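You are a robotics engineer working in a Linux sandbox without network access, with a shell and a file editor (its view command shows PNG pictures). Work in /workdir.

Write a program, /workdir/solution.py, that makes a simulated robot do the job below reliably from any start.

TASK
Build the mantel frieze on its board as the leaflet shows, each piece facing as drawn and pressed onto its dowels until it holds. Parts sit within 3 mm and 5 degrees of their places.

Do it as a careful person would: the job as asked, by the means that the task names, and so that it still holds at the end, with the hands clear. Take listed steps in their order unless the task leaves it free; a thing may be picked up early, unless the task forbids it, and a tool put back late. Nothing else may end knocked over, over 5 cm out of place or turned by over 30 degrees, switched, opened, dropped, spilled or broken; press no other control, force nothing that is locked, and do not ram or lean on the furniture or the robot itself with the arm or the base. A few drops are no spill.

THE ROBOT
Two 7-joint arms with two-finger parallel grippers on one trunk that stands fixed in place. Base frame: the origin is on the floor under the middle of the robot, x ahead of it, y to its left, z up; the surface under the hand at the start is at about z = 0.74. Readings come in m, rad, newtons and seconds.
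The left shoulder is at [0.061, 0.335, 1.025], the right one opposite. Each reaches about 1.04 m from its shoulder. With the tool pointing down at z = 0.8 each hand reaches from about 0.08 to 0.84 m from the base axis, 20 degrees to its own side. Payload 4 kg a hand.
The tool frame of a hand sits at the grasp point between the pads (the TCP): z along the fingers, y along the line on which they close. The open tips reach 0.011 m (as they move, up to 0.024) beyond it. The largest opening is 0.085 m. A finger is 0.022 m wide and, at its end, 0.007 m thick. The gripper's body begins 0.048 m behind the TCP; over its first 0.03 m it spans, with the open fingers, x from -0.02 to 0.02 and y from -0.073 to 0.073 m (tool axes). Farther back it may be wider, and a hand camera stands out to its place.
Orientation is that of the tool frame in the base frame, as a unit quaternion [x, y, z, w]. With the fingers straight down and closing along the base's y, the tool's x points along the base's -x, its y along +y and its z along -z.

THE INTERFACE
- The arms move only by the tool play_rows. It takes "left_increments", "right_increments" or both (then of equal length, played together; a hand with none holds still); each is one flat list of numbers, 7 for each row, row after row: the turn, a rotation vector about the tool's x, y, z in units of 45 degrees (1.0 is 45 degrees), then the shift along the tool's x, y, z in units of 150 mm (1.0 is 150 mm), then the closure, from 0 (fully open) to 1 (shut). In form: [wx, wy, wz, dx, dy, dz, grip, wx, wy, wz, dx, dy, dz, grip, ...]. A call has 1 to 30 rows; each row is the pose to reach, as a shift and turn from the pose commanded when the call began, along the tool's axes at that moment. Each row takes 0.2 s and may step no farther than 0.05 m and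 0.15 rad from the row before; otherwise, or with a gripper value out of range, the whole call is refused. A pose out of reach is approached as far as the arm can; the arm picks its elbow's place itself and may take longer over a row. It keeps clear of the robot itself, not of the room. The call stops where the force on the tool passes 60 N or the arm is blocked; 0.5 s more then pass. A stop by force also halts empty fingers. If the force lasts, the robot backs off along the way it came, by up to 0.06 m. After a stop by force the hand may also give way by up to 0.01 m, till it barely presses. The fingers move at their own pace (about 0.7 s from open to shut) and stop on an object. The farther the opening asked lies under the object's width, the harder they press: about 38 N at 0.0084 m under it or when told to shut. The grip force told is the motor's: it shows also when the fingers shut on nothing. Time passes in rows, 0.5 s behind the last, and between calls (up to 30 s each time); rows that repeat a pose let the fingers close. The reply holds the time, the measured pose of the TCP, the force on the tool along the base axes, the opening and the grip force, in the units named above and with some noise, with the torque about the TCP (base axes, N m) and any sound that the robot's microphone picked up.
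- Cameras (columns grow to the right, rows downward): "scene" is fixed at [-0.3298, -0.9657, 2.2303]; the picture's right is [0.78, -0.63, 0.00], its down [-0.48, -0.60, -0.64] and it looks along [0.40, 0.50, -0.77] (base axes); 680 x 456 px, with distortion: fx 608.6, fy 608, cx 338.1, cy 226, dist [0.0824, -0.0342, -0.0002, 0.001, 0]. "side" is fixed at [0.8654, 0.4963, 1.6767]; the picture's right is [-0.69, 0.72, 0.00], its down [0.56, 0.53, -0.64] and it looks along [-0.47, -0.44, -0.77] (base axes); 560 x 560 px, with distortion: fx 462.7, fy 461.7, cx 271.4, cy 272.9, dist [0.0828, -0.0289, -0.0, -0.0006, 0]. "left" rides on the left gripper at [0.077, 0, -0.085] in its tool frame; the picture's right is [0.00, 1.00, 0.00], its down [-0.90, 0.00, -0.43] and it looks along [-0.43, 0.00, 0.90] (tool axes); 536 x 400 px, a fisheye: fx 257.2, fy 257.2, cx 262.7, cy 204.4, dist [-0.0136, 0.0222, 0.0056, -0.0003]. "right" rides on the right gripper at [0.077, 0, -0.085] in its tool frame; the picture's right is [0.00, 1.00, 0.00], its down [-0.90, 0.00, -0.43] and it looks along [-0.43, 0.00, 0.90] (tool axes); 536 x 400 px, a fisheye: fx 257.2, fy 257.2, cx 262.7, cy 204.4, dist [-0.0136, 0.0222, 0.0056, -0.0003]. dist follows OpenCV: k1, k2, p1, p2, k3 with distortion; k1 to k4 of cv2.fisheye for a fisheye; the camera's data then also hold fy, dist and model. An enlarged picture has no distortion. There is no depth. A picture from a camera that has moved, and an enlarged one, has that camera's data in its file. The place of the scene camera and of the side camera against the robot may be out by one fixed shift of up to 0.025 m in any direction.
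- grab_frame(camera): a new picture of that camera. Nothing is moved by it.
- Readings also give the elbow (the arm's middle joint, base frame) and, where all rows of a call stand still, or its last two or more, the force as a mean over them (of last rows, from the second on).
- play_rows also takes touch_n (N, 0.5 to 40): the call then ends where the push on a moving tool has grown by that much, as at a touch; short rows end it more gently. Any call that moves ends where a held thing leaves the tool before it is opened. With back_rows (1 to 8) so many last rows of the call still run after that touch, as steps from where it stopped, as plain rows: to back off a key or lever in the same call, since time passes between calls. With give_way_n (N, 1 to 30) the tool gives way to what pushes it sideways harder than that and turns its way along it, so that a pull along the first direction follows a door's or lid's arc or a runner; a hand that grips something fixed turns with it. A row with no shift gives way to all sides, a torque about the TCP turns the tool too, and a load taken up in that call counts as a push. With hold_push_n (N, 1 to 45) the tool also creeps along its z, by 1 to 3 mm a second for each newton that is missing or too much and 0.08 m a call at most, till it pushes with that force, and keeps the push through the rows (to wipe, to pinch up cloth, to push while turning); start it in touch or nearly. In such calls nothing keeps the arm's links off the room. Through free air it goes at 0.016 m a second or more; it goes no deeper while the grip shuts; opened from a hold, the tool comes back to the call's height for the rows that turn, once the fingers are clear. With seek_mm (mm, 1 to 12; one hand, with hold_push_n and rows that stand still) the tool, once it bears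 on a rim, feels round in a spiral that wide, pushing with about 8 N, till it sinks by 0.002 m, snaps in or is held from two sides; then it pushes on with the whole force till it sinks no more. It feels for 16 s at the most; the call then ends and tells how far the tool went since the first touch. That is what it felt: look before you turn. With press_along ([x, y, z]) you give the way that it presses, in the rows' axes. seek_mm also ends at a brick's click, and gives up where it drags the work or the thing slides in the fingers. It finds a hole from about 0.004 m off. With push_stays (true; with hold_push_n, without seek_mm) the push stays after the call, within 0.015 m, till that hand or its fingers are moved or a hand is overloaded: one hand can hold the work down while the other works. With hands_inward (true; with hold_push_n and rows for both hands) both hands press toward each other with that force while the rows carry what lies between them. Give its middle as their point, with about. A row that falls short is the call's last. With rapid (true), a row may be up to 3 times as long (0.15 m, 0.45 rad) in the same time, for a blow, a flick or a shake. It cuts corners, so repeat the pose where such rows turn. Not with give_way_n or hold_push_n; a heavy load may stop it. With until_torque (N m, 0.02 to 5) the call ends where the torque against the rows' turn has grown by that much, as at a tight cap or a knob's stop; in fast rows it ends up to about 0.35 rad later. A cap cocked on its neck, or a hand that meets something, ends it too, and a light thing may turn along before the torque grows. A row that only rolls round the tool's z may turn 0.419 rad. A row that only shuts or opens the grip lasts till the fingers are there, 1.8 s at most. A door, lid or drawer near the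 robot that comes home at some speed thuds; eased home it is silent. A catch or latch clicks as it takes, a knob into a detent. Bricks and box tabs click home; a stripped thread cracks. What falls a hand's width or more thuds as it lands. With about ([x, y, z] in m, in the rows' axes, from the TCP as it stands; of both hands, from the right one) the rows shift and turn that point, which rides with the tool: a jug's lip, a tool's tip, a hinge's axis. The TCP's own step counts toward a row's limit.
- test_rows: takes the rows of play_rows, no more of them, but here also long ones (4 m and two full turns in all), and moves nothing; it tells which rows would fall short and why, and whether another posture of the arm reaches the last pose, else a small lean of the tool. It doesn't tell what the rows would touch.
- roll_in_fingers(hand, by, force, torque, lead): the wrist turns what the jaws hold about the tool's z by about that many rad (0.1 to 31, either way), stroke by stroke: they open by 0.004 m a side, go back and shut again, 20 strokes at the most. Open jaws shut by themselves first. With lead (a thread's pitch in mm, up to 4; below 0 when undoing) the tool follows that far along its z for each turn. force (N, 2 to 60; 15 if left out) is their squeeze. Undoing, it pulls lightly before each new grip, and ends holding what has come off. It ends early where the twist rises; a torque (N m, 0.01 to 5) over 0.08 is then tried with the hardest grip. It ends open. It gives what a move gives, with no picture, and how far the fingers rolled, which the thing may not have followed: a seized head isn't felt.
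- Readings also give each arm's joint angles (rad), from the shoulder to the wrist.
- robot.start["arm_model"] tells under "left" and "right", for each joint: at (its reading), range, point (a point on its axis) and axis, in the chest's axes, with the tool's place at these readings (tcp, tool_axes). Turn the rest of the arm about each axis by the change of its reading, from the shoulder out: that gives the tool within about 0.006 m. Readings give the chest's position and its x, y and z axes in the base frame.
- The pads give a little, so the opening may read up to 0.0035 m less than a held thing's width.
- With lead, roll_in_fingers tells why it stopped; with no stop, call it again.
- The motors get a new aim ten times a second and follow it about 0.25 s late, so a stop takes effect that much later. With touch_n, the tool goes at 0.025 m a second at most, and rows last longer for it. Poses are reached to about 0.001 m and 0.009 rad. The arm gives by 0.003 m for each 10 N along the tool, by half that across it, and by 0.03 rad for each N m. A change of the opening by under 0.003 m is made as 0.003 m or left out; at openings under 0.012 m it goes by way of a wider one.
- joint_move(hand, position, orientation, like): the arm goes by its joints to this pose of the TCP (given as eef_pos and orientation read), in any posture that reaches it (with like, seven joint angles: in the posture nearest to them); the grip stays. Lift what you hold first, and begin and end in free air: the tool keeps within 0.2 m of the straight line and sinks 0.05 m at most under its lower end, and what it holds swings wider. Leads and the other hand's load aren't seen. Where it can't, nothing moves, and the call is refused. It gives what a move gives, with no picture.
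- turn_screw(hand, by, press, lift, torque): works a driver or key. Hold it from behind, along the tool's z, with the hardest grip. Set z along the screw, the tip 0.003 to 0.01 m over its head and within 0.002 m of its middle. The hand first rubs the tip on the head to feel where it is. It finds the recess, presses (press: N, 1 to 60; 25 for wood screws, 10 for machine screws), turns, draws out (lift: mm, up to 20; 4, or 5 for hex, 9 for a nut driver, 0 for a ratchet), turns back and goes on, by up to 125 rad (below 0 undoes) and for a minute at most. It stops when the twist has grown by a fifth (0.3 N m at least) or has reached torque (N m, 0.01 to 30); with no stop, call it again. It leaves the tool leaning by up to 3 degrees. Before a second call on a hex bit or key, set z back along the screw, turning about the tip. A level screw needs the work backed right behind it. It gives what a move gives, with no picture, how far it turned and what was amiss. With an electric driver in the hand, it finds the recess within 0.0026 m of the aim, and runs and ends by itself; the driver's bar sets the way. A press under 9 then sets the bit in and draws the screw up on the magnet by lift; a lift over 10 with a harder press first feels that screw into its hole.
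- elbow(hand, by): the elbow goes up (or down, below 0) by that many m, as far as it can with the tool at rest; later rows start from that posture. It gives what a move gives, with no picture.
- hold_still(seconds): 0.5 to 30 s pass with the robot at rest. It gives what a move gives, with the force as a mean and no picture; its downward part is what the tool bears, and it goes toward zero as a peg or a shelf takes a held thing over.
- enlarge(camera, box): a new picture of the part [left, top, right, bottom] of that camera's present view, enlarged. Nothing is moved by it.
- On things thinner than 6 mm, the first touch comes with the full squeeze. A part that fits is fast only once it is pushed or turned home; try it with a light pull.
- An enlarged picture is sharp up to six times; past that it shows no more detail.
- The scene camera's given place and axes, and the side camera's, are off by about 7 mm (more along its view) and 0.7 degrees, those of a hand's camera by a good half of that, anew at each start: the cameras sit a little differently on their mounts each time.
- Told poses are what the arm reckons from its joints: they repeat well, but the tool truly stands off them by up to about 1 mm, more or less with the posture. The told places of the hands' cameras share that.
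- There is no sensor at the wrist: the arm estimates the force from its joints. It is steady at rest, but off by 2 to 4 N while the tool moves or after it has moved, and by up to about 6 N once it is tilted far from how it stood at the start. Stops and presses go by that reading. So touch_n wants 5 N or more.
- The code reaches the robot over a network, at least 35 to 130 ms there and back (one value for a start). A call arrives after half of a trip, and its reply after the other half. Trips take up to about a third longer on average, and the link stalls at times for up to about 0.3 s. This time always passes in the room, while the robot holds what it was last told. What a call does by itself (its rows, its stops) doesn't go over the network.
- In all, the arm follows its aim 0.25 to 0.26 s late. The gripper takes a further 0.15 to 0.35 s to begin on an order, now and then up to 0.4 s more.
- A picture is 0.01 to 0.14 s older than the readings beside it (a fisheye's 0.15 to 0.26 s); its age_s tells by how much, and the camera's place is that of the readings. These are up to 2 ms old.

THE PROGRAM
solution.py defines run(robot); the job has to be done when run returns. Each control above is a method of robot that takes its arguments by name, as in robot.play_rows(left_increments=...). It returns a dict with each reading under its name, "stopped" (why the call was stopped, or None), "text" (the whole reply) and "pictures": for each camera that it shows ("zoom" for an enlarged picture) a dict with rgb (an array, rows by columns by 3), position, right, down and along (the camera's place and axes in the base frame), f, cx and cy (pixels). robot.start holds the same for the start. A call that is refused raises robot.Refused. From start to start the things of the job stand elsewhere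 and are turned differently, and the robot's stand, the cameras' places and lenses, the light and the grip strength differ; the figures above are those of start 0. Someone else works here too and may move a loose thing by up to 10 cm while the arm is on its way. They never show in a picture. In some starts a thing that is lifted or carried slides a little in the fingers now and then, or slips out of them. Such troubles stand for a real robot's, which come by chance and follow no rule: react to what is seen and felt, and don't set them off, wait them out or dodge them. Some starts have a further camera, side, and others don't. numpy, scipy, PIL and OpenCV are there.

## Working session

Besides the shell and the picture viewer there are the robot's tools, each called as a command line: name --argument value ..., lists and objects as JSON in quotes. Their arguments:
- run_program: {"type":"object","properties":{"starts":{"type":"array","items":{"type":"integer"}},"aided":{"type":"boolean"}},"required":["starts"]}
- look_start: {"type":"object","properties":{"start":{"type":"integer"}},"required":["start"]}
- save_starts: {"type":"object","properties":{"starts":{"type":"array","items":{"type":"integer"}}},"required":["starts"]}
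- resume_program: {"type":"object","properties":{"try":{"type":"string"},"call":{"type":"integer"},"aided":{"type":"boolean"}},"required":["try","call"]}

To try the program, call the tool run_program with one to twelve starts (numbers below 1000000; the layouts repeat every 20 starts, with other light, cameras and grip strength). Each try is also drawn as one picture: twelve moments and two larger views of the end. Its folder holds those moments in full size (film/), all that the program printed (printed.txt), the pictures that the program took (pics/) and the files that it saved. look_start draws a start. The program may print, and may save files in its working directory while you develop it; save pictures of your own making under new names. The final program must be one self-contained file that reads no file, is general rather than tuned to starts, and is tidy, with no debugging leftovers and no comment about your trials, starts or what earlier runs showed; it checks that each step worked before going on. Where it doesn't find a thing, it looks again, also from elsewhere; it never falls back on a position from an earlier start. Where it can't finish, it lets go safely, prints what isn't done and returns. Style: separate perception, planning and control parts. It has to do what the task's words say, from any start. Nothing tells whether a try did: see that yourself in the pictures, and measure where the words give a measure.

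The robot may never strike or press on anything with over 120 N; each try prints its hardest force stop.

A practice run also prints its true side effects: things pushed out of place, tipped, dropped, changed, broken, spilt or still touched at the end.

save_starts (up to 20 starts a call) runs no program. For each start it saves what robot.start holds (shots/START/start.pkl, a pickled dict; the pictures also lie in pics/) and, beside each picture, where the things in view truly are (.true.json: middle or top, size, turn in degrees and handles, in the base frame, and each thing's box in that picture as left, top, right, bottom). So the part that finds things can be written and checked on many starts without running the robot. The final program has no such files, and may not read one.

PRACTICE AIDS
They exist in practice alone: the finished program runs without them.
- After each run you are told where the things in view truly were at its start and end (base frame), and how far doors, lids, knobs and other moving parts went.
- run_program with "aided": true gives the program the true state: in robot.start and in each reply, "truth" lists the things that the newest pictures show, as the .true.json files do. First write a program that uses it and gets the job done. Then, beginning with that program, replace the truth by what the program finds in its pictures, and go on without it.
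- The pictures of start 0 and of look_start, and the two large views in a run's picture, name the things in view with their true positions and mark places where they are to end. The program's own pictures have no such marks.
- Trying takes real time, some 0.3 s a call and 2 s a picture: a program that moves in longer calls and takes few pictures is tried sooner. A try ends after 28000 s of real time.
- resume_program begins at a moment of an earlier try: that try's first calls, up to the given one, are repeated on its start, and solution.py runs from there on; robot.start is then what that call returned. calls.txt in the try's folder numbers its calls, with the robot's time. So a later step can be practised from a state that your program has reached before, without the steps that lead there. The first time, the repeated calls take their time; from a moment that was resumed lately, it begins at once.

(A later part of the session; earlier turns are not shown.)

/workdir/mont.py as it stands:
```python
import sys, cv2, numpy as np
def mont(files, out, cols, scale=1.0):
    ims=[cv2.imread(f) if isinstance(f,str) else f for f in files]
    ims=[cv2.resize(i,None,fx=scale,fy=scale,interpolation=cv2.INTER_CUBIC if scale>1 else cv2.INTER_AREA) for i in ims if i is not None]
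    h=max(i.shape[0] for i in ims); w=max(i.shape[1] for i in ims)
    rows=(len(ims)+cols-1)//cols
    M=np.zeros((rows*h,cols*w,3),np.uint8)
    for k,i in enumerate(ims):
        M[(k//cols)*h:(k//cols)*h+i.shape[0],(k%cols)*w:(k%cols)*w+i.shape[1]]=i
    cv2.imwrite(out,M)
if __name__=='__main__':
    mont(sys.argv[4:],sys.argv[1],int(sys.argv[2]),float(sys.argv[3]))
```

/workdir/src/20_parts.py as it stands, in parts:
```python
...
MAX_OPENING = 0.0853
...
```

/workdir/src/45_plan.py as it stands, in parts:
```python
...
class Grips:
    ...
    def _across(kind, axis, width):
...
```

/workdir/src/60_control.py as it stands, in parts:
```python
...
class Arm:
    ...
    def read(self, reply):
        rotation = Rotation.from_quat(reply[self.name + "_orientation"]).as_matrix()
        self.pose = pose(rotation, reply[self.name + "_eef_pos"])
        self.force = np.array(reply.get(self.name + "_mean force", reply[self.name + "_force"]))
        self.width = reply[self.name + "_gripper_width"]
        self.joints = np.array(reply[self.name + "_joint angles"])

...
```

```bash
cd /workdir; cat src/36_survey.py src/38_pieces.py src/40_reach.py
```

```text
# ======================================================================================
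# Perception, part 3: the table, the board and the leaflet's stand, from high up
# ======================================================================================

class Grid:
    """Square cells on a level plane; rows run along y and columns along x."""

    def __init__(self, low, high, cell, height):
        self.low, self.cell, self.height = np.asarray(low, float), cell, height
        x, y = np.meshgrid(*[np.arange(a, b, cell) for a, b in zip(low, high)])
        self.points = np.stack([x, y, np.full_like(x, height)], -1)
        self.shape = x.shape

    def position(self, cells):
        return self.low + self.cell * np.asarray(cells)

    def seen(self, view, blockers=()):
        return view.shows(self.points.reshape(-1, 3), 2, blockers).reshape(self.shape)

    def lay(self, view, image):
        return view.sample(view.project(self.points), image)


def fill(mask, cells):
    """Mark the convex hull of these (column, row) points."""
    cv2.fillConvexPoly(mask, cv2.convexHull(np.round(cells * 16).astype(np.int32)), 1, shift=4)
    return mask


def grown(mask, cells):
    size = 2 * abs(cells) + 1
    change = cv2.dilate if cells > 0 else cv2.erode
    return change(mask.astype(np.uint8), cv2.getStructuringElement(cv2.MORPH_ELLIPSE, (size, size))) > 0


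def largest_patch(mask):
    count, labels, stats, _ = cv2.connectedComponentsWithStats(mask.astype(np.uint8), connectivity=4)
    return labels == 1 + stats[1:, cv2.CC_STAT_AREA].argmax() if count > 1 else mask


def table_warmth(views):
    """Ratio of red to blue on the table, which is the bluest large thing in these pictures."""
    values = np.concatenate([view.warmth[::4, ::4].ravel() for view in views])
    return np.median(values[np.abs(values - np.percentile(values, 8)) < 0.1])


class Overview:
    """High pictures of the table, laid into one map.  Their warmth is zero on the table."""

    CELL = 4 * MM
    EXTENT = (0.1, -0.9), (1.15, 0.9)

    def __init__(self, views, height):
        self.views, self.height = views, height
        self.grid = Grid(*self.EXTENT, self.CELL, height)
        bare = sum(self.grid.seen(view) & (self.grid.lay(view, view.warmth) < 0.11) for view in views)
        self.bare = grown(grown(bare > 0, -1), 1)

    @staticmethod
    def _pale(view, grid):
        green = view.smooth[..., 1]
        return ((grid.lay(view, green) > 1.3 * np.median(green[view.warmth < 0.11]))
                & (grid.lay(view, view.warmth) > 0.25))

    def table_outline(self):
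        table = self.bare & largest_patch(grown(self.bare, 6))
        corners = cv2.approxPolyDP(cv2.convexHull(cv2.findNonZero(table.astype(np.uint8))), 2, True)
        return self.grid.position(corners[:, 0])

    def _oblong(self, field, inner, outer, yaws):
        """Level pose at which a box covers the field's +1 and the rest of an outer box its -1."""
        half, best = 66, (0.5, None)
        field = np.pad(field.astype(np.float32), half)
        for yaw in yaws * DEG:
            inside, around = (fill(np.zeros((2 * half + 1,) * 2, np.uint8),
                                   apply(turn(EZ, yaw), box_corners(*box))[:, :2] / self.CELL + half)
                              for box in (inner, outer))
            rim = around > inside
            pattern = (inside / inside.sum() - rim / rim.sum()).astype(np.float32) / 2
            _, score, _, at = cv2.minMaxLoc(cv2.matchTemplate(field, pattern, cv2.TM_CCORR))
            if score > best[0]:
                best = score, shift(*self.grid.position(at), self.height) @ turn(EZ, yaw)
        return best[1]

    def board(self):
        """The pale oblong of the board's size, give or take half a turn; None if there is none."""
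        top = Grid(*self.EXTENT, self.CELL, self.height + BOARD_THICKNESS * MM)
        seen = np.array([top.seen(view) for view in self.views])
        pale = np.array([self._pale(view, top) for view in self.views])
        field = ((2 * pale - 1) * seen).sum(0) / np.maximum(seen.sum(0), 1)
        guess = self._oblong(field, BOARD_BOX, FRAME_BOX, np.arange(-90, 90, 2))
        if guess is None:
            return None
        return fit_shape(self.views, BOARD_OUTLINE, shift(z=BOARD_THICKNESS * MM) @ guess,
                         [0.01, 0.01, 0.005, 0.003, 0.003, 0.04], (8, 5, 3)).pose

    def stand(self, board):
        """A box that leans back from the leaflet's bottom edge, as [(frame, [box])]."""
        behind = self.grid.points[..., 0] > board[0, 3] + BOARD_HALF[0] * MM
        field = np.where(self.bare | ~behind, -1, sum(self.grid.seen(view) for view in self.views) > 0)
        half = LEAFLET_WIDTH / 2
        edge = self._oblong(field, ((0, -half, 0), (0.06, half, 0)),
                            ((-0.012, -half - 0.012, 0), (0.06, half + 0.012, 0)), np.arange(-30, 31))
        box = np.array([(-0.008, -half - 0.012, 0), (0.30, half + 0.012, 0.33)])
        return [] if edge is None else [(edge @ turn(EY, 28 * DEG), [box])]


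# ======================================================================================
# Perception, part 4: loose pieces
# ======================================================================================

class WoodMap:
    """Where pictures show wood on the table: +1 in all of them, -1 not in one of them, 0 unseen."""

    CELL = 1.5 * MM

    def __init__(self, views, scene, low, high):
        self.views, self.scene = views, scene
        self.grid = Grid(low, high, self.CELL, scene.table_height + 3 * MM)
        on_table = scene.inside_table(self.grid.points) > 0.008
        self.seen = np.array([self.grid.seen(view, scene.fixed_blockers()) & on_table for view in views])
        wood = np.array([self.grid.lay(view, view.warmth) > 0.36 for view in views])
        self.field = np.where((self.seen & ~wood).any(0), -1, self.seen.any(0)).astype(np.float32)
        self.field[(self.field > 0) & ~grown(grown(self.field > 0, -1), 1)] = 0

    def views_of(self, point):
        column, row = np.clip(np.round((point[:2] - self.grid.low) / self.CELL).astype(int), 0,
                              np.subtract(self.grid.shape[::-1], 1))
        views = [view for view, seen in zip(self.views, self.seen) if seen[row, column]] or self.views
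        return sorted(views, key=lambda view: np.linalg.norm(view.eye[:2] - point[:2]))

    def outline(self, kind, place, views, origin=None, shape=None):
        """The cells that the piece covers in all of these views."""
        origin = self.grid.low if origin is None else origin
        solids = [kind.hull] if kind is not TOOTHED else kind.shape.solids
        common = np.ones(shape or self.grid.shape, bool)
        for view in views:
            mask = np.zeros(common.shape, np.uint8)
            for solid in solids:
                rays = apply(place, solid.corners) - view.eye
                points = view.eye + rays * (self.grid.height - view.eye[2]) / rays[:, 2:]
                fill(mask, (points[:, :2] - origin) / self.CELL)
            common &= mask > 0
        return common

    def compare(self, piece):
        """How much of the piece's outline is in view, how much of that is wood, and of its rim."""
        inside = self.outline(piece.kind, piece.pose, self.views_of(piece.middle))
        rim = grown(inside, 4) & ~grown(inside, 1)
        whole = piece.kind.cover(piece.pose) / self.CELL ** 2
        seen = (self.field[inside] != 0).sum()
        return (seen / max(inside.sum(), whole), (self.field[inside] > 0).sum() / max(seen, 1),
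                (self.field[rim] > 0).sum() / max(rim.sum(), 1))

    def explain(self, piece):
        mask = grown(self.outline(piece.kind, piece.pose, self.views_of(piece.middle)), 2)
        self.field[mask & (self.field > 0)] = 0

    def guesses(self, blob):
        """Kinds and poses whose outlines suit this patch of wood, with their merits."""
        cells = np.argwhere(blob)[:, ::-1]
        middle = cells.mean(0).round().astype(int)
        spread, axes = np.linalg.eigh(np.cov(cells.T))
        length, direction = np.sqrt(12 * spread[1]) * self.CELL, np.arctan2(*axes[::-1, 1])
        centre = np.r_[self.grid.position(middle), self.scene.table_height]
        views = self.views_of(centre)[:3]
        green = self.grid.lay(views[0], views[0].smooth[..., 1])
        around = grown(blob, 10) & (self.field < 0)
        is_dark = around.any() and np.percentile(green[blob], 70) < 0.95 * np.median(green[around])
        self.shade=np.percentile(green[blob], 70) / np.median(green[around]); self.log=[]
        found = []
        for kind in LONG_KINDS if length > 0.16 else SMALL_KINDS:
            half = int((np.linalg.norm(kind.high - kind.low) / 2 + 0.025) / self.CELL)
            slack = np.minimum((cells.max(0) - cells.min(0)) // 2 + 2, 60 if kind.is_long else 30)
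            patch = cv2.getRectSubPix(np.pad(self.field, 1), tuple(map(int, 2 * (half + slack) + 1)), tuple(middle + 1.0))
            yaws = (direction - np.pi / 2 + np.add.outer([0, np.pi], np.arange(-3, 4) * 0.6 * DEG).ravel()
                    if kind.is_long else [0.0] if kind is ROSETTE else np.arange(0, 360, 12) * DEG)
            for rest in kind.rests:
                scored = []
                for yaw in yaws:
                    place = shift(*centre) @ turn(EZ, yaw) @ rest
                    inside = self.outline(kind, place, views, centre[:2] - half * self.CELL, (2 * half + 1,) * 2)
                    pattern = (1.6 * inside - 0.6 * grown(inside, 3)).astype(np.float32)
                    _, merit, _, at = cv2.minMaxLoc(cv2.matchTemplate(patch, pattern, cv2.TM_CCORR))
                    scored.append((merit, yaw, shift(*(at - slack) * self.CELL) @ place))
                while scored:
                    merit, yaw, place = max(scored, key=lambda entry: entry[0])
                    found.append((merit * (1 if kind.is_dark == is_dark else 0.7), kind, place))
                    scored = [entry for entry in scored if abs(wrap(entry[1] - yaw)) > 50 * DEG]
        return sorted(found, key=lambda entry: -entry[0]), views

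    def identify(self, blob, blockers):
        """The piece that explains a patch of wood best, or None."""
        guesses, views = self.guesses(blob)
        best = None
        for merit, kind, place in guesses[:16]:
            if merit < 0.6 * guesses[0][0]:
                break
            fit = fit_on_table(views, kind, place, blockers)
            piece = Piece(kind, fit.pose)
            seen, wood, rim = self.compare(piece)
            piece.score = fit.evidence * (wood * (1 - rim) * merit / guesses[0][0]) ** 2; piece.shade=self.shade; piece.support=fit.support; self.log.append((piece.score,kind.name[:4]+str([i for i,r in enumerate(kind.rests) if r is kind.nearest_rest(place)][0])))
            piece.seen = seen
            if best is None or piece.score > best.score:
                best = piece
        if best: best.log=sorted(self.log)[::-1]
        return best

    def pieces(self):
        """Every piece that the map shows, apart from those already explained."""
        found = []
        while True:
            blob = largest_patch(self.field > 0)
            if blob.sum() * self.CELL ** 2 < 350 * MM ** 2:
                return found
            piece = self.identify(blob, [b for other in found for b in other.blockers()])
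            left = (self.field > 0).sum()
            if piece and piece.score > 0.02 and piece.seen > 0.6:
                found.append(piece)
                self.explain(piece)
            if left - (self.field > 0).sum() < 30:
                self.field[blob] = 0


def fit_on_table(views, kind, guess, blockers=(), error=4 * MM):
    """Fit a piece that rests on the table."""
    middle = apply(guess, kind.middle)
    scale = min(np.linalg.norm(view.eye - middle) / view.f for view in views)
    reach = int(np.clip(1.3 * error / scale, 4, 26))
    spread = [error, error, 0.7 * MM, 0.004, 0.004, error / kind.high[1]]
    reaches = [r for r in (reach, 2 * reach // 3, reach // 3) if r > 3] + [3, 3]
    return fit_shape(views, kind.shape, guess, spread, reaches, shift(*middle), blockers, 500)


# ======================================================================================
# Planning, part 1: what an arm can reach, and paths
# ======================================================================================

HAND_DOWN = turn(EY, np.pi)


def hand_pose(position, yaw=0.0, pitch=0.0):
    """Tool pointing down, turned by yaw; a positive pitch swings the camera's side down."""
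    return shift(*position) @ turn(EZ, yaw) @ turn(EY, -pitch) @ HAND_DOWN


def straight(start, goal, step, count=None, turn_step=0.12):
    twist = to_twist(inverse(start) @ goal)
    count = count or int(np.ceil(max(np.linalg.norm(twist[:3]) / step,
                                     np.linalg.norm(twist[3:]) / turn_step, 0.5)))
    return [start @ from_twist(twist * (k + 1) / count) for k in range(count)]


def swing_and_spin(tool):
    """A tool's attitude as a spin about the vertical, followed by a swing away from it."""
    axis = np.cross(-EZ, tool[:3, 2])
    swing = unit(axis) * np.arctan2(np.linalg.norm(axis), -tool[2, 2])
    return swing, heading(from_twist(np.r_[0, 0, 0, -swing]) @ tool @ HAND_DOWN)


class Reach:
    """The arm as shoulder, elbow and wrist, with the elbow up and a little outward."""

    SPAN = (0.27, 0.727)
    BEND = 1.95
    ROLL = 3.2      # a little past the joint's stop: the elbow makes up for that

    def __init__(self, model, start):
        axes, origin = np.array(start["chest axes"]), np.array(start["chest position"])
        points = np.array(model["point"]) @ axes + origin
        tcp = np.array(model["tcp"]) @ axes + origin
        self.shoulder, self.side = points[1], np.sign(points[1, 1])
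        self.upper, self.fore = np.linalg.norm(points[[3, 5]] - points[[1, 3]], axis=1)
        self.hand = np.linalg.norm(tcp - points[5])
        tool = pose((np.array(model["tool_axes"]) @ axes).T, tcp)
        self.roll_sign = np.sign(np.array(model["axis"][6]) @ axes @ tool[:3, 2])
        self.roll_zero = 0.0
        self.roll_zero = model["at"][6] - self._roll(tool, unit(points[5] - points[3]))

    def wrist(self, tools):
        return tools[..., :3, 3] - self.hand * tools[..., :3, 2]

    def _roll(self, tools, forearm):
        across, along = (tools[..., :3, 1] * forearm).sum(-1), (tools[..., :3, 0] * forearm).sum(-1)
        return wrap(self.roll_zero - self.roll_sign * np.arctan2(across, along))

    def posture(self, tools):
        """Span from shoulder to wrist; the wrist's bend, its part that folds the way the elbow
        does, and its roll."""
        line = self.wrist(tools) - self.shoulder
        span = np.linalg.norm(line, axis=-1, keepdims=True)
        line = line / span
        foot = np.clip((self.upper ** 2 - self.fore ** 2 + span ** 2) / (2 * span), 0, self.upper)
        outward = self.side * unit(np.cross(EZ, line))
        raised = unit(self.side * np.cross(line, outward) + 0.25 * outward)
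        forearm = unit((span - foot) * line - np.sqrt(self.upper ** 2 - foot ** 2) * raised)
        bend = np.arccos(np.clip((forearm * tools[..., :3, 2]).sum(-1), -1, 1))
        fold = (np.cross(forearm, tools[..., :3, 2]) * np.cross(raised, line)).sum(-1)
        return span[..., 0], bend, fold, self._roll(tools, forearm)

    def strain(self, tools):
        """Zero for easy poses, growing toward the arm's limits, infinite beyond them."""
        span, bend, fold, roll = self.posture(tools)
        near_limits = (np.maximum(span - 0.69, 0) / 0.04 + np.maximum(0.33 - span, 0) / 0.06
                       + np.maximum(np.abs(roll) - 2.85, 0) / 0.4 + np.maximum(0.45 - fold, 0) / 0.3)
        possible = (span > self.SPAN[0]) & (span < self.SPAN[1]) & (bend < self.BEND) & (fold > 0.15)
        return np.where(possible, near_limits, np.inf)

    def pulled_in(self, tool):
        """The pose, shifted level toward or away from the shoulder as far as the span demands."""
        line = self.wrist(tool) - self.shoulder
        limits = np.sqrt(np.maximum(np.square(self.SPAN) - line[2] ** 2, 0))
        flat = np.linalg.norm(line[:2])
        return shift(*line[:2] * (np.clip(flat, *limits) / flat - 1)) @ tool

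    def sweeps(self, start, goal, roll):
        """Ways from pose to pose, spinning one way round or the other; the best comes first."""
        (swing0, spin0), (swing1, spin1) = swing_and_spin(start), swing_and_spin(goal)
        ways = []
        for spin in wrap(spin1 - spin0) + 2 * np.pi * np.array([0, -1, 1]):
            length = max((abs(spin) + np.linalg.norm(swing1 - swing0)) / 0.12,
                         np.linalg.norm(goal[:3, 3] - start[:3, 3]) / 0.035)
            tools = np.array([shift(*start[:3, 3] * (1 - share) + goal[:3, 3] * share)
                              @ from_twist(np.r_[0, 0, 0, swing0 * (1 - share) + swing1 * share])
                              @ turn(EZ, spin0 + spin * share) @ HAND_DOWN
                              for share in np.linspace(0, 1, int(length) + 2)])
            rolls = np.unwrap(np.r_[roll, self.posture(tools)[3]])
            ways.append((max(abs(rolls[-1]), self.ROLL), abs(spin), list(tools)))
        return [way[2] for way in sorted(ways, key=lambda way: way[:2])[:2]]
```

```bash
cd /workdir; cat src/45_plan.py src/60_control.py; cat t4.py dev.py
```

```text
# ======================================================================================
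# Planning, part 2: grips, and the moves that bring a piece to its place
# ======================================================================================

FINGER_SLACK = 8 * MM       # the fingers open this much wider than the piece
LIFT = shift(z=46 * MM)     # every grip must also be in reach this far up
STEEPEST = 62 * DEG


def tilt_of(tools):
    return np.arccos(np.clip(-tools[..., 2, 2], -1, 1))


class Grips:
    """The ways to hold one kind of piece: tool poses in the piece's frame, widths and costs."""

    def __init__(self, kind):
        self.groups, poses, costs = [], [], []
        for axis, extra in kind.pinches.items():
            width = kind.high[axis] - kind.low[axis]
            tools, cost = self._across(kind, axis, width)
            palm = Boxes([(np.eye(4), [*hand_boxes(width)[6:],
                                       ((-0.019, -width / 2, -0.06), (0.019, width / 2, finger_reach(width) - 0.046))])])
            free = palm.gaps(tools, Boxes([(np.eye(4), kind.boxes)]), 5 * MM) > 3 * MM
            self.groups.append((width, len(poses) + np.arange(free.sum())))
            poses.extend(tools[free])
            costs.extend(cost[free] + extra)
        self.poses, self.costs = np.array(poses), np.array(costs)
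        self.widths = np.concatenate([np.full(len(members), width) for width, members in self.groups])

    @staticmethod
    def _across(kind, axis, width):
        closing, first, second = np.roll(np.eye(3), -axis, 0)
        low, high = np.clip(kind.boxes[0], -0.06, 0.06)
        low[axis] = high[axis] = kind.middle[axis]
        face = np.array(list(itertools.product(*[np.arange(a + 0.5 * MM, b, MM) if b > a else [a]
                                                 for a, b in zip(low, high)])))
        floors = [-rest[2, :3] for rest in kind.rests] + [-rest[2, :3] * (-1, -1, 1) for rest in kind.rests[1:]
                                                         if len(kind.symmetries) == 2]
        offsets = [0] if kind is ROSETTE else [0, 3.5, -3.5, 7, -7, 12, -12, 18, -18]
        tools, costs = [], []
        for angle, offset in itertools.product(np.arange(0, 360, 10) * DEG, offsets):
            along = np.cos(angle) * first + np.sin(angle) * second
            across = np.cross(closing, along)
            line = (low + high) / 2 + offset * MM * across
            depths = {round(((kind.hull.corners @ down).max() - line @ down - gap - 0.011 * abs(across @ down))
                            / (along @ down), 4)
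                      for down in floors if along @ down > np.cos(STEEPEST)
                      for gap in np.array([1.7, 10, 18, 27]) * MM}
            for depth in depths:
                tip = line + depth * along
                behind = (tip - face) @ along
                held = (np.abs((face - tip) @ across) < 0.011) & (behind > 0) & (behind < 0.036)
                if held.sum() < 70:
                    continue
                lever = face[held].mean(0) - kind.middle
                cost = (2.0 * max(1 - held.sum() / 240, 0) ** 1.5
                        + (lever[1] / 0.012 if kind.is_long else np.linalg.norm(lever) / 0.018) ** 2)
                for side in (1, -1) if cost < 2.5 else ():
                    tools.append(pose(np.c_[side * across, side * closing, along], tip - finger_reach(width) * along))
                    costs.append(cost)
        return np.array(tools), np.array(costs)


class Move:
    """One arm takes a piece from one pose to another: a slot, or a spot on the table."""

    def __init__(self, arm, start, hold, width, goal, slot):
        self.arm, self.start, self.hold, self.width, self.goal, self.slot = arm, start, hold, width, goal, slot


class Planner:
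    """Chooses grips, moves and poses of the hands, from the scene as it is believed to be."""

    REGRIP_COST = 2.5

    def __init__(self, scene, arms):
        self.scene, self.arms = scene, arms
        self.grips = {kind: Grips(kind) for kind in LEAFLET_ORDER}
        self.failures = []      # (arm, tool pose) that did not work

    def _strain(self, arm, tools):
        strain = (arm.reach.strain(tools) + arm.reach.strain(LIFT @ tools)) / 2
        for failed, tool in self.failures:
            if failed is arm:
                strain = strain + 2.0 * ((np.linalg.norm(tools[..., :3, 3] - tool[:3, 3], axis=-1) < 0.03)
                                         & ((tools[..., :3, :3] * tool[:3, :3]).sum((-1, -2)) > 2.85))
        return strain

    def _rate(self, grips, places, obstacles=None, easy_tilt=38 * DEG):
        """Cost of each arm and grip at each of these poses, which differ only by level moves."""
        costs = np.full((len(places), len(self.arms), len(grips.poses)), np.inf, np.float32)
        for width, members in grips.groups:
            hand = Boxes([(np.eye(4), hand_boxes(width, FINGER_SLACK))])
            tools = places[0] @ grips.poses[members]
            members = members[(tilt_of(tools) < STEEPEST) & (hand.lowest(tools) > self.scene.table_height + 1.0 * MM)]
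            tools = np.array(places)[:, None] @ grips.poses[members]
            cost = np.stack([self._strain(arm, tools) for arm in self.arms], 1) + (tilt_of(tools[0]) / easy_tilt) ** 2
            if obstacles is not None:
                open_ = np.isfinite(cost).any(1)
                gaps = np.zeros(open_.shape)
                gaps[open_] = hand.gaps(tools[open_], obstacles, 5 * MM)
                cost += np.where(gaps < 1.0 * MM, np.inf, 0.5 * (1 - gaps / (5 * MM)) ** 2)[:, None]
            costs[:, :, members] = cost
        return costs.reshape(len(places), -1)

    def _spots(self, piece, obstacles):
        """Free spots on the table: some that both arms reach best, some roomy ones near the piece."""
        points = Grid(self.scene.table_outline.min(0), self.scene.table_outline.max(0), 0.015,
                      self.scene.table_height + 0.008).points.reshape(-1, 3)
        local = np.einsum("pni,nij->pnj", points[:, None] - obstacles.middles, obstacles.axes)
        room = np.linalg.norm(np.maximum(np.abs(local) - obstacles.halves, 0), axis=2).min(1)
        room = np.minimum(room, self.scene.inside_table(points) - 0.015)
        stretch = np.array([np.linalg.norm(points[:, :2] - arm.reach.shoulder[:2], axis=1) for arm in self.arms])
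        detour = np.linalg.norm(points - piece.middle, axis=1)
        spots = []
        for order, least, spacing in ((stretch.max(0), 0.04, 0.03), (stretch.max(0), 0.07, 0.05),
                                      (detour + np.abs(stretch.min(0) - 0.5), 0.07, 0.07)):
            order = np.where(room > least, order, np.inf)
            for _ in range(12):
                best = order.argmin()
                if np.isfinite(order[best]):
                    spots.append((points[best], 1.5 * detour[best] + max(0.08 - room[best], 0) / 0.06))
                    order[np.linalg.norm(points - points[best], axis=1) < spacing] = np.inf
        return spots

    def _stages(self, piece, obstacles, rests):
        """Poses to set a piece down in, with their own costs and those of all grips there."""
        kind, spots = piece.kind, self._spots(piece, obstacles)
        body, stages, extras, costs = Boxes([(np.eye(4), kind.boxes)]), [], [], []
        for rest in rests:
            places = np.array([shift(*spot[:2], self.scene.table_height) @ turn(EZ, yaw) @ rest
                               for spot, _ in spots for yaw in np.arange(12) * 30 * DEG]).reshape(-1, 4, 4)
            corners = np.swapaxes(places[:, :3, :3] @ kind.hull.corners.T, 1, 2) + places[:, None, :3, 3]
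            free = (body.gaps(places, obstacles, 0.02) > 0.012) & (self.scene.inside_table(corners).min(1) > 0.015)
            if free.any():
                stages.extend(places[free])
                extras.extend(np.repeat([extra for _, extra in spots], 12)[free] + self.REGRIP_COST)
                costs.extend(self._rate(self.grips[kind], places[free]))
        return stages, np.array(extras), np.array(costs)

    def next_move(self, piece):
        """The first move of the cheapest way to bring the piece to a free slot, or None."""
        kind, obstacles = piece.kind, self.scene.obstacles(without=piece)
        grips = self.grips[kind]
        gripping = np.tile(grips.costs, len(self.arms))
        starts = [piece.pose @ symmetry for symmetry in kind.symmetries]
        ends = [(self.scene.board @ slot @ symmetry, slot)
                for slot in self.scene.free_slots(kind) for symmetry in kind.symmetries]
        at_start = np.concatenate([self._rate(grips, [start], obstacles) for start in starts]) + gripping
        at_end = self._rate(grips, [end for end, _ in ends], obstacles, 25 * DEG)
        first, last = at_start.min(0), at_end.min(0)

        def move(choice, goal, slot):
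            arm, grip = divmod(choice, len(grips.poses))
            return Move(self.arms[arm], starts[at_start[:, choice].argmin()], grips.poses[grip],
                        grips.widths[grip], goal, slot)

        direct = (first + last).argmin()
        cost = first[direct] + last[direct]
        if cost > self.REGRIP_COST + first.min() + (last + gripping).min():
            rest = kind.nearest_rest(piece.pose)
            for rests, count in (([kind.rests[0]], 1), (kind.rests if rest[2, 2] < -0.5 else [kind.rests[0], rest], 3)):
                staged = self._by_stages(piece, obstacles, rests, count, first, last, cost)
                if staged:
                    return move(*staged, None)
                if np.isfinite(cost):
                    break
        return move(direct, *ends[at_end[:, direct].argmin()]) if np.isfinite(cost) else None

    def _by_stages(self, piece, obstacles, rests, count, first, last, ceiling):
        """First grip and first stage of the best way by up to so many stages, if it beats the ceiling.

        Grips at a stage are only checked against the obstacles once a best way leads through it."""
        grips = self.grips[piece.kind]
        gripping = np.tile(grips.costs, len(self.arms)).astype(np.float32)
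        stages, extras, costs = self._stages(piece, obstacles, rests)
        checked = set()
        while stages and len(checked) < 150:
            onward, levels = last, []
            for _ in range(count):
                from_stage = (costs + (gripping + onward)).min(1) + extras
                levels.append((onward, from_stage))
                onward = np.minimum(last, (costs + from_stage[:, None].astype(np.float32)).min(0))
            choice = grip = (first + onward).argmin()
            if not first[choice] + onward[choice] < ceiling - 1e-3:
                return None
            chain = []
            for onward, from_stage in levels[::-1]:
                stage = (costs[:, grip] + from_stage).argmin()
                if last[grip] <= costs[stage, grip] + from_stage[stage]:
                    break
                chain.append(stage)
                grip = (costs[stage] + gripping + onward).argmin()
            if checked.issuperset(chain):
                return choice, stages[chain[0]]
            for stage in set(chain) - checked:
                costs[stage] = self._rate(grips, [stages[stage]], obstacles)[0]
                checked.add(stage)
        return None

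    def press_pose(self, piece, along, favoured):
        """Arm and pose whose shut fingertips bear on the crown of a piece that is home, or None."""
        kind, hand = piece.kind, Boxes([(np.eye(4), hand_boxes(0.0))])
        tools, costs = [], []
        for yaw, pitch, aside in itertools.product(np.arange(24) * 15 * DEG, np.arange(-40, 41, 8) * DEG,
                                                   np.array([0, 2, 4, 6]) * MM):
            tool = hand_pose((0, 0, 0), yaw, pitch)
            bearing = tool[:3, :3] @ (0.011 * np.sign(pitch), 0, finger_reach(0.0))
            if not pitch or aside <= 2 * MM:
                tools.append(piece.pose @ shift(*kind.crown + (kind.away * aside, along, 0) - bearing) @ tool)
                costs.append((pitch / (20 * DEG)) ** 2 + 0.3 * bool(pitch) + aside / 0.01)
        tools = np.array(tools)
        gaps = hand.gaps(tools, self.scene.obstacles(without=piece), 4 * MM)
        clear = hand.gaps(shift(z=2 * MM) @ tools, Boxes([(piece.pose, kind.boxes)]), 2 * MM) > 1.0 * MM
        costs = np.where(clear & (gaps > 1.2 * MM), costs + (1 - gaps / (4 * MM)) ** 2, np.inf)
        costs = np.array([costs + self._strain(arm, tools) + 1.5 * (arm is not favoured)
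                          + 0.4 * turn_between(arm.aim, tools) for arm in self.arms])
        arm, best = np.unravel_index(costs.argmin(), costs.shape)
        return (self.arms[arm], tools[best]) if np.isfinite(costs[arm, best]) else None

    def viewpoint(self, arm, target, distance, sight=-EZ, attitude=None):
        """A pose of the hand that shows the target from about that distance and direction, or None."""
        tools = VIEWING_ATTITUDES.copy()
        sights = tools[:, :3, :3] @ CLEAR_SIGHT
        tools[:, :3, 3] = target - distance * sights - tools[:, :3, :3] @ arm.mount[:3, 3]
        costs = (arm.reach.strain(tools) + (np.arccos(np.clip(sights @ unit(sight), -1, 1)) / (14 * DEG)) ** 2
                 + (0.4 * turn_between(arm.aim, tools) if attitude is None else 2 * turn_between(attitude, tools)))
        order = np.argsort(costs)[:min(300, np.isfinite(costs).sum())]
        hand = Boxes([(np.eye(4), hand_boxes(arm.opening))])
        free = hand.gaps(tools[order], self._obstacles_for(arm), 0.03) > 0.025
        return tools[order[free.argmax()]] if free.any() else None

    def _obstacles_for(self, arm):
        other = self.arms[1 - self.arms.index(arm)]
        room = hand_boxes(other.opening) + np.array([-0.015, 0.015])[:, None]
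        return self.scene.obstacles(arm.load, [(other.aim, room)])

    def route(self, arm, goal):
        """Rows that lead straight up, across just over everything on the way, and straight down."""
        carried = [(inverse(arm.hold), arm.load.kind.boxes)] if arm.load else []
        body = Boxes([(np.eye(4), hand_boxes(arm.width))] + carried)
        obstacles = self._obstacles_for(arm)
        best, best_gap = None, -np.inf
        for way in arm.reach.sweeps(arm.aim, goal, arm.joints[6])[:1]:
            lowest = body.lowest(np.array(way))
            for floor in self.scene.table_height + np.array([0.04, 0.052, 0.066, 0.085, 0.12, 0.18, 0.28]):
                across = [arm.reach.pulled_in(shift(z=max(floor - low, 0)) @ tool) for tool, low in zip(way, lowest)]
                dense = across[:1] + [tool for a, b in zip(across, across[1:]) for tool in straight(a, b, 0.012)]
                gap = body.gaps(np.array(dense), obstacles, 0.011).min()
                if gap > best_gap + 1e-4:
                    best, best_gap = across, gap
                if gap > 0.0105:
                    break
        rows = straight(arm.aim, best[0], 0.015) + best[:1]
        for a, b in zip(best, best[1:]):
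            rows += straight(a, b, 0.045, turn_step=0.14)
        return rows + best[-1:] + straight(best[-1], goal, 0.015)


def turn_between(start, tools):
    return np.arccos(np.clip(((tools[..., :3, :3] * start[:3, :3]).sum((-1, -2)) - 1) / 2, -1, 1))


CLEAR_SIGHT = np.array([-np.sin(7 * DEG), 0, np.cos(7 * DEG)])      # from the camera, past the fingers
VIEWING_ATTITUDES = np.array([hand_pose((0, 0, 0), yaw * DEG, pitch * DEG) @ turn(EX, roll * DEG)
                              for yaw in range(0, 360, 15) for pitch in range(-57, 44, 10)
                              for roll in range(-40, 41, 10)])


# ======================================================================================
# Control: the arms, through the robot's calls
# ======================================================================================

class Arm:
    """One arm: its readings, the pose it was last told to take, and its camera."""

    def __init__(self, name, start):
        self.name = name
        self.side = 1 if name == "left" else -1
        self.read(start)
        self.aim = self.pose
        self.opening = MAX_OPENING
        self.lens = start["pictures"][name]
        self.told_mount = inverse(self.pose) @ told_camera_pose(self.lens)
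        self.mount = self.told_mount
        self.reach = Reach(start["arm_model"][name], start)

    def read(self, reply):
        rotation = Rotation.from_quat(reply[self.name + "_orientation"]).as_matrix()
        self.pose = pose(rotation, reply[self.name + "_eef_pos"])
        self.force = np.array(reply.get(self.name + "_mean force", reply[self.name + "_force"]))
        self.width = reply[self.name + "_gripper_width"]
        self.joints = np.array(reply[self.name + "_joint angles"])

    def rows(self, poses):
        back, closure = inverse(self.aim), float(np.clip(1 - self.opening / MAX_OPENING, 0, 1))
        twists = [to_twist(back @ p) for p in poses]
        return [float(v) for t in twists for v in (*t[3:] / (np.pi / 4), *t[:3] / 0.15, closure)]

    def lens_box(self, points):
        """The part of the fisheye picture that holds these points."""
        x, y, z = apply(inverse(self.pose @ self.mount), points).T
        radius = np.hypot(x, y) + 1e-9
        angle = np.arctan2(radius, z)
        bent = angle * np.polyval([*self.lens["dist"][::-1], 1], angle ** 2) * self.lens["f"] / radius
        pixels = np.c_[x * bent + self.lens["cx"], y * bent + self.lens["cy"]]
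        size = np.array(self.lens["rgb"].shape[1::-1])
        low = np.clip(pixels.min(0), 0, size - 40)
        return [int(v) for v in (*low, *np.clip(pixels.max(0), low + 39, size - 1))]


class Body:
    """Both arms.  Paths are lists of tool poses in the base frame, one for each row."""

    def __init__(self, robot):
        self.robot = robot
        self.arms = [Arm(name, robot.start) for name in ("left", "right")]
        self.reply = robot.start

    def other(self, arm):
        return self.arms[1 - self.arms.index(arm)]

    def _take(self, reply):
        self.reply = reply
        for arm in self.arms:
            arm.read(reply)

    def play(self, paths, pressing=False, **options):
        """Play the paths ({arm: poses}) together; False if the robot stopped them early."""
        length = max(len(poses) for poses in paths.values())
        paths = {arm: poses + poses[-1:] * (length - len(poses)) for arm, poses in paths.items()}
        for first in range(0, length, 20):
            part = {arm: poses[first:first + 20] for arm, poses in paths.items()}
            self._take(self.robot.play_rows(
                **{arm.name + "_increments": arm.rows(poses) for arm, poses in part.items()}, **options))
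            stopped = self.reply["stopped"]
            for arm, poses in part.items():
                miss = to_twist(inverse(poses[-1]) @ arm.pose)
                if stopped or "hold_push_n" in options:
                    arm.aim = arm.pose
                elif pressing:
                    arm.aim = poses[-1]
                else:       # the readings scatter round the true aim, so they are averaged in
                    share = 0.4 if np.linalg.norm(miss[:3]) < 1.5 * MM else 0.8
                    arm.aim = poses[-1] @ from_twist(share * miss)
            if stopped:
                return False
        return True

    def within_reach(self, paths):
        length = min(30, max(len(poses) for poses in paths.values()))
        rows = {arm.name + "_increments": arm.rows([poses[i] for i in np.linspace(0, len(poses) - 1, length).round().astype(int)])
                for arm, poses in paths.items()}
        return "fall short" not in self.robot.test_rows(**rows)["text"]

    def glide(self, goals, step=0.02, rest=2, **options):
        """Straight moves ({arm: pose}) that take equal time."""
        count = max(len(straight(arm.aim, goal, step)) for arm, goal in goals.items())
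        return self.play({arm: straight(arm.aim, goal, step, count) + [goal] * rest
                          for arm, goal in goals.items()}, **options)

    def set_fingers(self, openings):
        for arm, opening in openings.items():
            arm.opening = opening
        self.play({arm: [arm.aim] for arm in openings}, pressing=True)

    def look(self, arm, points):
        """An enlarged picture round these points; the view also tells where the tool was."""
        picture = self.robot.enlarge(camera=arm.name, box=arm.lens_box(points))["pictures"]["zoom"]
        tool = told_camera_pose(picture) @ inverse(arm.told_mount)
        tool[:3, 3] = arm.pose[:3, 3]
        hand = [(tool, Convex(box_corners(*box)), 1.0 * MM) for box in hand_boxes(arm.width)[:7]]
        view = View(picture, tool @ arm.mount, hand)
        view.tool = tool
        return view


from t3 import *
import os
def get(s):
    f=f'data/scene{s}.pkl'
    if not os.path.exists(f):
        V=views_of(s); sc,o=scene_of(V); recal(V,sc); sc.stand=Overview(V,.74).stand(sc.board)
        P=WoodMap(V,sc,sc.table_outline.min(0),sc.table_outline.max(0)).pieces()
        pickle.dump((sc.table_outline,sc.board,sc.stand,[(LEAFLET_ORDER.index(p.kind),p.pose) for p in P]),open(f,'wb'))
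        print([sum(p.kind is k for p in P) for k in LEAFLET_ORDER],sorted((round(float(p.shade),2),p.kind.name[:4]) for p in P)[:8])
    sc=Scene(); sc.table_outline,sc.board,sc.stand,P=pickle.load(open(f,'rb'))
    for k,T in P:
        k=LEAFLET_ORDER[k]; r=k.nearest_rest(T); m=apply(T,k.middle)
        sc.pieces.append(Piece(k,shift(m[0],m[1],.74)@turn(EZ,heading(T@inverse(r)))@r))
    return sc
if __name__=='__main__':
  t=time.time(); pl=None
  for s in eval(sys.argv[1]):
    sc=get(s); st=pickle.load(open(f'shots/{s}/start.pkl','rb')); arms=[Arm(n,st) for n in('left','right')]
    if pl is None: t=time.time(); pl=Planner(sc,arms); print(time.time()-t,[len(g.poses) for g in pl.grips.values()])
    pl.scene,pl.arms=sc,arms; out=[]; t=time.time()
    for k in LEAFLET_ORDER:
        o=k.name[:4]+':'
        for p in [p for p in sc.loose if p.kind is k]:
            if not sc.free_slots(k): break
            for n in range(5):
                m=pl.next_move(p)
                if m is None: o+=' NONE'; p.slot=sc.free_slots(k)[0]; break
                o+=f" {m.arm.name[0]}{m.width*1e3:.0f}/{tilt_of(m.start@m.hold)/DEG:.0f}/{tilt_of(m.goal@m.hold)/DEG:.0f}"
                p.pose=m.goal
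                if m.slot is not None: p.slot=m.slot; break
            p.pose=sc.board@p.slot; m and setattr(m.arm,'aim',m.goal@m.hold); pp=pl.press_pose(p,0,m and m.arm)
            o+=(f" P{pp[0].name[0]}{tilt_of(pp[1])/DEG:.0f}" if pp else ' NOPRESS')+','
        out.append(o)
    print(s,round(time.time()-t),sc.board[:2,3],' '.join(out))
import glob,pickle,sys,time
def load(upto='99'):
    return ''.join(open(f).read() for f in sorted(glob.glob('/workdir/src/*.py')) if f.split('/')[-1][:2]<=upto)
exec(compile(load(),'built','exec'))
np.set_printoptions(precision=4,suppress=True,linewidth=170)
from mont import mont
def draw(view,items,scale=1,text=''):
    im=cv2.resize(view.rgb[...,::-1],None,fx=scale,fy=scale,interpolation=cv2.INTER_CUBIC)
    for k,(shape,place) in enumerate(items):
        p,_=shape.visible_edges(apply(inverse(place),view.eye)); p=apply(place,p); p=p[view.shows(p)]
        for q in (view.project(p)+0.5)*scale-0.5:
            cv2.circle(im,(int(q[0]*16),int(q[1]*16)),10,[(0,255,0),(255,0,255),(0,255,255)][k%3],-1,cv2.LINE_AA,4)
    cv2.putText(im,text,(5,18),0,0.55,(0,0,255),2)
    return im
```

```bash
cd /workdir; cat xl2.py xl3.py e7.py t3.py; cat pr.sh; ls runs | tail -20; ls data
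```

```text
import pickle,time
np.set_printoptions(precision=4,suppress=True,linewidth=170)
SHOTS=[]
def keep(v,tag,**k):
    SHOTS.append(dict(rgb=v.rgb,f=v.f,cx=v.centre[0],cy=v.centre[1],camera=v.camera,tool=v.tool,tag=tag,**k)); return v
def tw(T): return (to_twist(T)*[1e3,1e3,1e3,57.3,57.3,57.3]).round(2)
def say(body,arm,t=''):
    r=body.reply; print(t,'t',r['time'],'p',arm.pose[:3,3],'F',arm.force,'T',r[arm.name+'_wrist_torque'],'w',arm.width,r[arm.name+'_finger_force'],r['stopped'],{k:v for k,v in r.items() if not k.startswith(('left_','right_','chest','left j','right j')) and k not in('text','time','stopped','pictures','truth')})
def aim_camera(arm,P,dist,yaw,pitch):
    T=hand_pose((0,0,0),yaw,pitch); C=T@arm.mount
    T[:3,3]=P-C[:3,2]*dist-C[:3,3]; return T
def goto(body,arm,T,long=None):
    A=arm.aim; y0=heading(A@inverse(HAND_DOWN)); y1=heading(T@inverse(HAND_DOWN))
    r1=arm.reach.joints(T)[2]; want=-(r1-arm.joints[6])*arm.reach.roll_sign
    d=wrap(y1-y0); d+=2*np.pi*np.round((want-d)/(2*np.pi))
    n=int(np.ceil(max(abs(d)/0.1,np.linalg.norm(T[:3,3]-A[:3,3])/0.04,1)))+4
    rest=rotation_vector(inverse(turn(EZ,d)@A)@T); path=[]
    for k in range(1,n+1):
        s=k/n; Q=turn(EZ,d*s)@A@from_twist(np.r_[0,0,0,rest*s]); Q[:3,3]=A[:3,3]*(1-s)+T[:3,3]*s; path.append(Q)
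    if not body.within_reach({arm:path}): print('not in reach',T[:3,3],d)
    return body.play({arm:path+[T]*2})
def calibrate(body,arm,B):
    V=[];F=[]
    for yaw,pitch,y in ((0,0,.13),(80,-15,.13),(170,0,.11),(0,-25,.03),(0,22,.05)):
        P=apply(B,[0,y*arm.side,0])
        goto(body,arm,aim_camera(arm,P,0.22,yaw*DEG*arm.side,pitch*DEG))
        v=body.look(arm,apply(arm.pose@arm.mount,box_corners((-.45,-.55,1),(.45,.3,1)))); f=fit_board(v,B,[.005,.005,.004,.01,.01,.02],(16,5,3))
        V.append(v);F.append(f); print(yaw,pitch,round(f.support,2),tw(inverse(B)@f.pose),arm.joints[5:],np.array(arm.reach.joints(arm.pose)))
    arm.mount,arm.board,rms=solve_mount(V,F,arm.mount,B)
    print(arm.name,'mount',tw(inverse(arm.told_mount)@arm.mount),'board',tw(arm.board),rms)
    for v,f in zip(V,F): print('   ',tw(inverse(arm.board)@v.tool@arm.mount@inverse(v.camera)@f.pose))
def park(body,arm): goto(body,arm,hand_pose((0.42,0.42*arm.side,1.0),0.4*arm.side))
import pickle,time
np.set_printoptions(precision=4,suppress=True,linewidth=170)
SHOTS=[]
def keep(v,tag,**k):
    SHOTS.append(dict(rgb=v.rgb,f=v.f,cx=v.centre[0],cy=v.centre[1],camera=v.camera,tool=v.tool,tag=tag,**k)); return v
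def tw(T): return (to_twist(T)*[1e3,1e3,1e3,57.3,57.3,57.3]).round(2)
def goto(body,arm,T):
    way=arm.reach.sweeps(arm.aim,T,arm.joints[6])[0]
    path=[arm.reach.pulled_in(t) for t in way[1:]]+[T]*2
    #r=body.robot.test_rows(**{arm.name+'_increments':arm.rows([path[i] for i in np.linspace(0,len(path)-1,min(30,len(path))).round().astype(int)])})['text']
    ok=body.play({arm:path})
    if not ok: print(arm.name,len(path),ok,T[:3,3],'miss',tw(inverse(T)@arm.pose),arm.joints,np.array(arm.reach.posture(T)))
def cam_at(arm,p,yaw,pitch):
    T=hand_pose((0,0,0),yaw,pitch); T[:3,3]=np.array(p)-(T@arm.mount)[:3,3]; return T
def wide(body,arm): return body.look(arm,apply(arm.pose@arm.mount,box_corners((-.75,-1.0,1),(.75,.55,1))))
def run(robot):
    body=Body(robot); L,R=body.arms
    for arm in (R,L): goto(body,arm,hand_pose((0.32,0.58*arm.side,1.02),np.pi))
    for arm in (L,R):
        for x,y in ((.37,.47),(.68,.47),(.68,.13),(.37,.13)):
            goto(body,arm,cam_at(arm,(x,y*arm.side,1.16),np.pi,-10*DEG))
            keep(wide(body,arm),f'{arm.name} {x} {y}',arm=arm.name,width=arm.width)
        goto(body,arm,hand_pose((0.32,0.58*arm.side,1.02),np.pi))
    pickle.dump(SHOTS,open('shots.pkl','wb'))
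from t2 import *
import json
def recal(V,sc):
    # stand-in for the calibration: turn each camera so that the board fits
    for part in (V[:4],V[4:]):
        vs=part[2:]; fits=[fit_board(v,sc.board,[.005,.005,.005,.01,.01,.02],(6,4,3)) for v in vs]
        m=inverse(vs[0].tool)@vs[0].camera
        d=np.mean([apply(inverse(v.camera),f.pose[:3,3])-apply(inverse(v.camera),np.r_[sc.board[:2,3],.758]) for v,f in zip(vs,fits)],0)
        for v in part: v.camera=v.camera@shift(*-d)
    sc.board=shift(*sc.board[:2,3],.758)@turn(EZ,heading(sc.board))
if __name__=='__main__':
  ims=[]
  for s in eval(sys.argv[1]):
    V=views_of(s); sc,o=scene_of(V); recal(V,sc); sc.stand=Overview(V,.74).stand(sc.board); t=time.time()
    m=WoodMap(V,sc,sc.table_outline.min(0),sc.table_outline.max(0)); f0=m.field.copy(); P=m.pieces()
    T=json.load(open(glob.glob(f'shots/{s}/pics/*scene.true.json')[0])); T=T['things']
    print(s,round(time.time()-t,1),len(P),[sum(p.kind is k for p in P) for k in LEAFLET_ORDER],[(f[:2,3],b[0][1,1].round(3)) for f,b in sc.stand])
    out=[]
    for p in P:
        q=min(T,key=lambda q:np.linalg.norm(np.array(q['centre'][:2])-p.middle[:2])); d=np.linalg.norm(np.array(q['centre'][:2])-p.middle[:2])
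        ri=[i for i,r in enumerate(p.kind.rests) if r is p.kind.nearest_rest(p.pose)][0]
        e=wrap(np.arctan2(p.pose[1,1],p.pose[0,1])-q['yaw']*DEG-np.pi)/DEG
        out.append(f"{p.kind.name[:4]}{ri} {p.score:.2f} s{p.shade:.1f} ({p.log[1][1] if len(p.log)>1 else ''} {p.log[min(1,len(p.log)-1)][0]/p.score:.2f})"+(f" {q['name'][:4]} {d*1000:.0f} {e:.0f}" if d<.02 else f" ?{heading(p.pose)/DEG:.0f}"))
    print('  ',' | '.join(out))
    ims.append(np.dstack([(f0+1)*100]*2+[(m.field+1)*100]).astype(np.uint8).transpose(1,0,2)[::-1,::-1].copy())
  mont([cv2.resize(i,(800,450)) for i in ims[:4]],'v/a.png',2,1)
#!/bin/bash
# print the newest run's output
d=$(ls -d /workdir/runs/*/ | tail -1); cat $d/printed.txt
004_start1
005_start1
006_start1
007_start1
008_start1
009_start1
010_start1
011_start0
012_start0
013_start0
014_start1
014_start10
014_start2
014_start3
014_start4
014_start5
014_start6
014_start7
014_start8
014_start9
s0.pkl
s1.pkl
s10.pkl
s2.pkl
s3.pkl
s4.pkl
s5.pkl
s6.pkl
s7.pkl
s8.pkl
s9.pkl
scene0.pkl
```

View /workdir/start0/pics/000_scene.png

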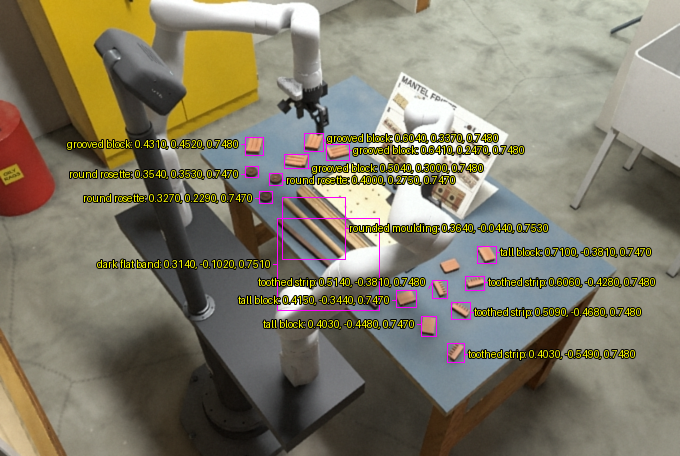

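```bash
cd /workdir; python3 - <<'E'
import re
s=open('src/45_plan.py').read()
s=s.replace("            tools, cost = self._across(kind, axis, width)\n","            tools, cost = self._across(kind, axis, width)\n            if not len(tools):\n                continue\n")
open('src/45_plan.py','w').write(s)
s=open('src/60_control.py').read()
s=s.replace("        self.opening = MAX_OPENING\n","        self.opening = MAX_OPENING\n        self.load, self.hold = None, None       # the piece in the fingers, and the tool's pose in its frame\n")
open('src/60_control.py','w').write(s)
E
time python3 t4.py "[0,6]"; cat t2.py
```

```text
1.2180321216583252 [2738, 20, 968, 3000, 544, 5066, 1006]
0 12 [ 0.5548 -0.0493] groo: l48/0/0 Pl0, l48/0/0 Pl0, l48/0/0 Pl0, l48/10/10 Pl16, rose: l42/10/10 Pl0, r42/0/0 Pr0, r42/0/0 Pr0, dark: l14/0/0 Pl0, toot: r48/0/0 Pr8, r48/0/0 Pr8, r48/0/0 Pr8, r48/0/0 Pr8, roun: l16/0/0 Pl0, tall: r48/0/0 r48/50/40 r48/0/0 Pr0, l48/40/50 r48/0/0 Pr0, r48/40/50 r48/0/0 Pr0, r48/30/60 r48/10/10 Pr8, corn: r30/0/0 Pr0,
[4, 3, 2, 4, 0, 4, 1] [(0.64, 'rose'), (0.7, 'rose'), (0.72, 'rose'), (1.04, 'dark'), (1.1, 'dark'), (1.1, 'toot'), (1.13, 'toot'), (1.15, 'corn')]
6 9 [0.7106 0.0056] groo: l48/0/0 Pl0, l70/10/10 Pl0, l48/10/10 Pl16, r70/20/20 Pr0, rose: l42/10/10 Pl0, l42/10/10 Pl8, l42/0/0 r42/10/10 Pr0, dark: l14/0/0 Pl0, toot: r23/20/20 r48/10/10 Pr0, r48/0/0 Pr8, r48/0/0 Pr8, r48/20/20 Pl8, roun: tall: r48/0/0 r48/60/30 Pr24, r48/30/60 r48/10/10 Pr8, r48/50/40 Pl8, r48/60/30 Pr16, corn: NONE Pr24,
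from dev import *
def views_of(s):
    S=pickle.load(open(f'data/s{s}.pkl','rb')); V=[]
    for z in S:
        v=View(z,z['camera'],[(z['tool'],Convex(box_corners(*b)),4*MM) for b in hand_boxes(z['width'])[:7]]); v.tool=z['tool']; V.append(v)
    for part in (V[:4],V[4:]):
        w=table_warmth(part)
        for v in part: v.warmth-=w
    return V
def scene_of(V):
    sc=Scene(); o=Overview(V,0.74); sc.table_outline=o.table_outline(); sc.board=o.board(); sc.stand=o.stand(sc.board); return sc,o
def wire(im,v,frame,box,col=(0,255,0)):
    c=apply(frame,box_corners(*box))
    for a in range(8):
        for b in (1,2,4):
            if not a&b:
                q=c[a]+np.linspace(0,1,30)[:,None]*(c[a|b]-c[a]); q=q[apply(inverse(v.camera),q)[:,2]>0.05]
                if len(q)>1: cv2.polylines(im,[v.project(q).astype(np.int32)],False,col,1,cv2.LINE_AA)
if __name__=='__main__':
    ims=[]
    for s in range(11):
        V=views_of(s); t=time.time(); sc,o=scene_of(V)
        print(s,round(time.time()-t,1),to_twist(sc.board),len(sc.table_outline),sc.table_outline.min(0),sc.table_outline.max(0),[(f[:2,3],round(heading(f)/DEG),b[0][1,1].round(3)) for f,b in sc.stand])
        for i in (2,5):
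            v=V[i]; im=v.rgb[...,::-1].copy()
            for f,b in sc.stand: wire(im,v,f,b[0])
            wire(im,v,sc.board,FRAME_BOX,(0,0,255))
            cv2.polylines(im,[v.project(np.c_[sc.table_outline,np.full(len(sc.table_outline),.74)]).astype(np.int32)],True,(0,255,255),1)
            ims.append(im)
    mont(ims,'v/a.png',6,0.5)
real	0m34.604s
user	0m36.629s
sys	0m1.144s
```

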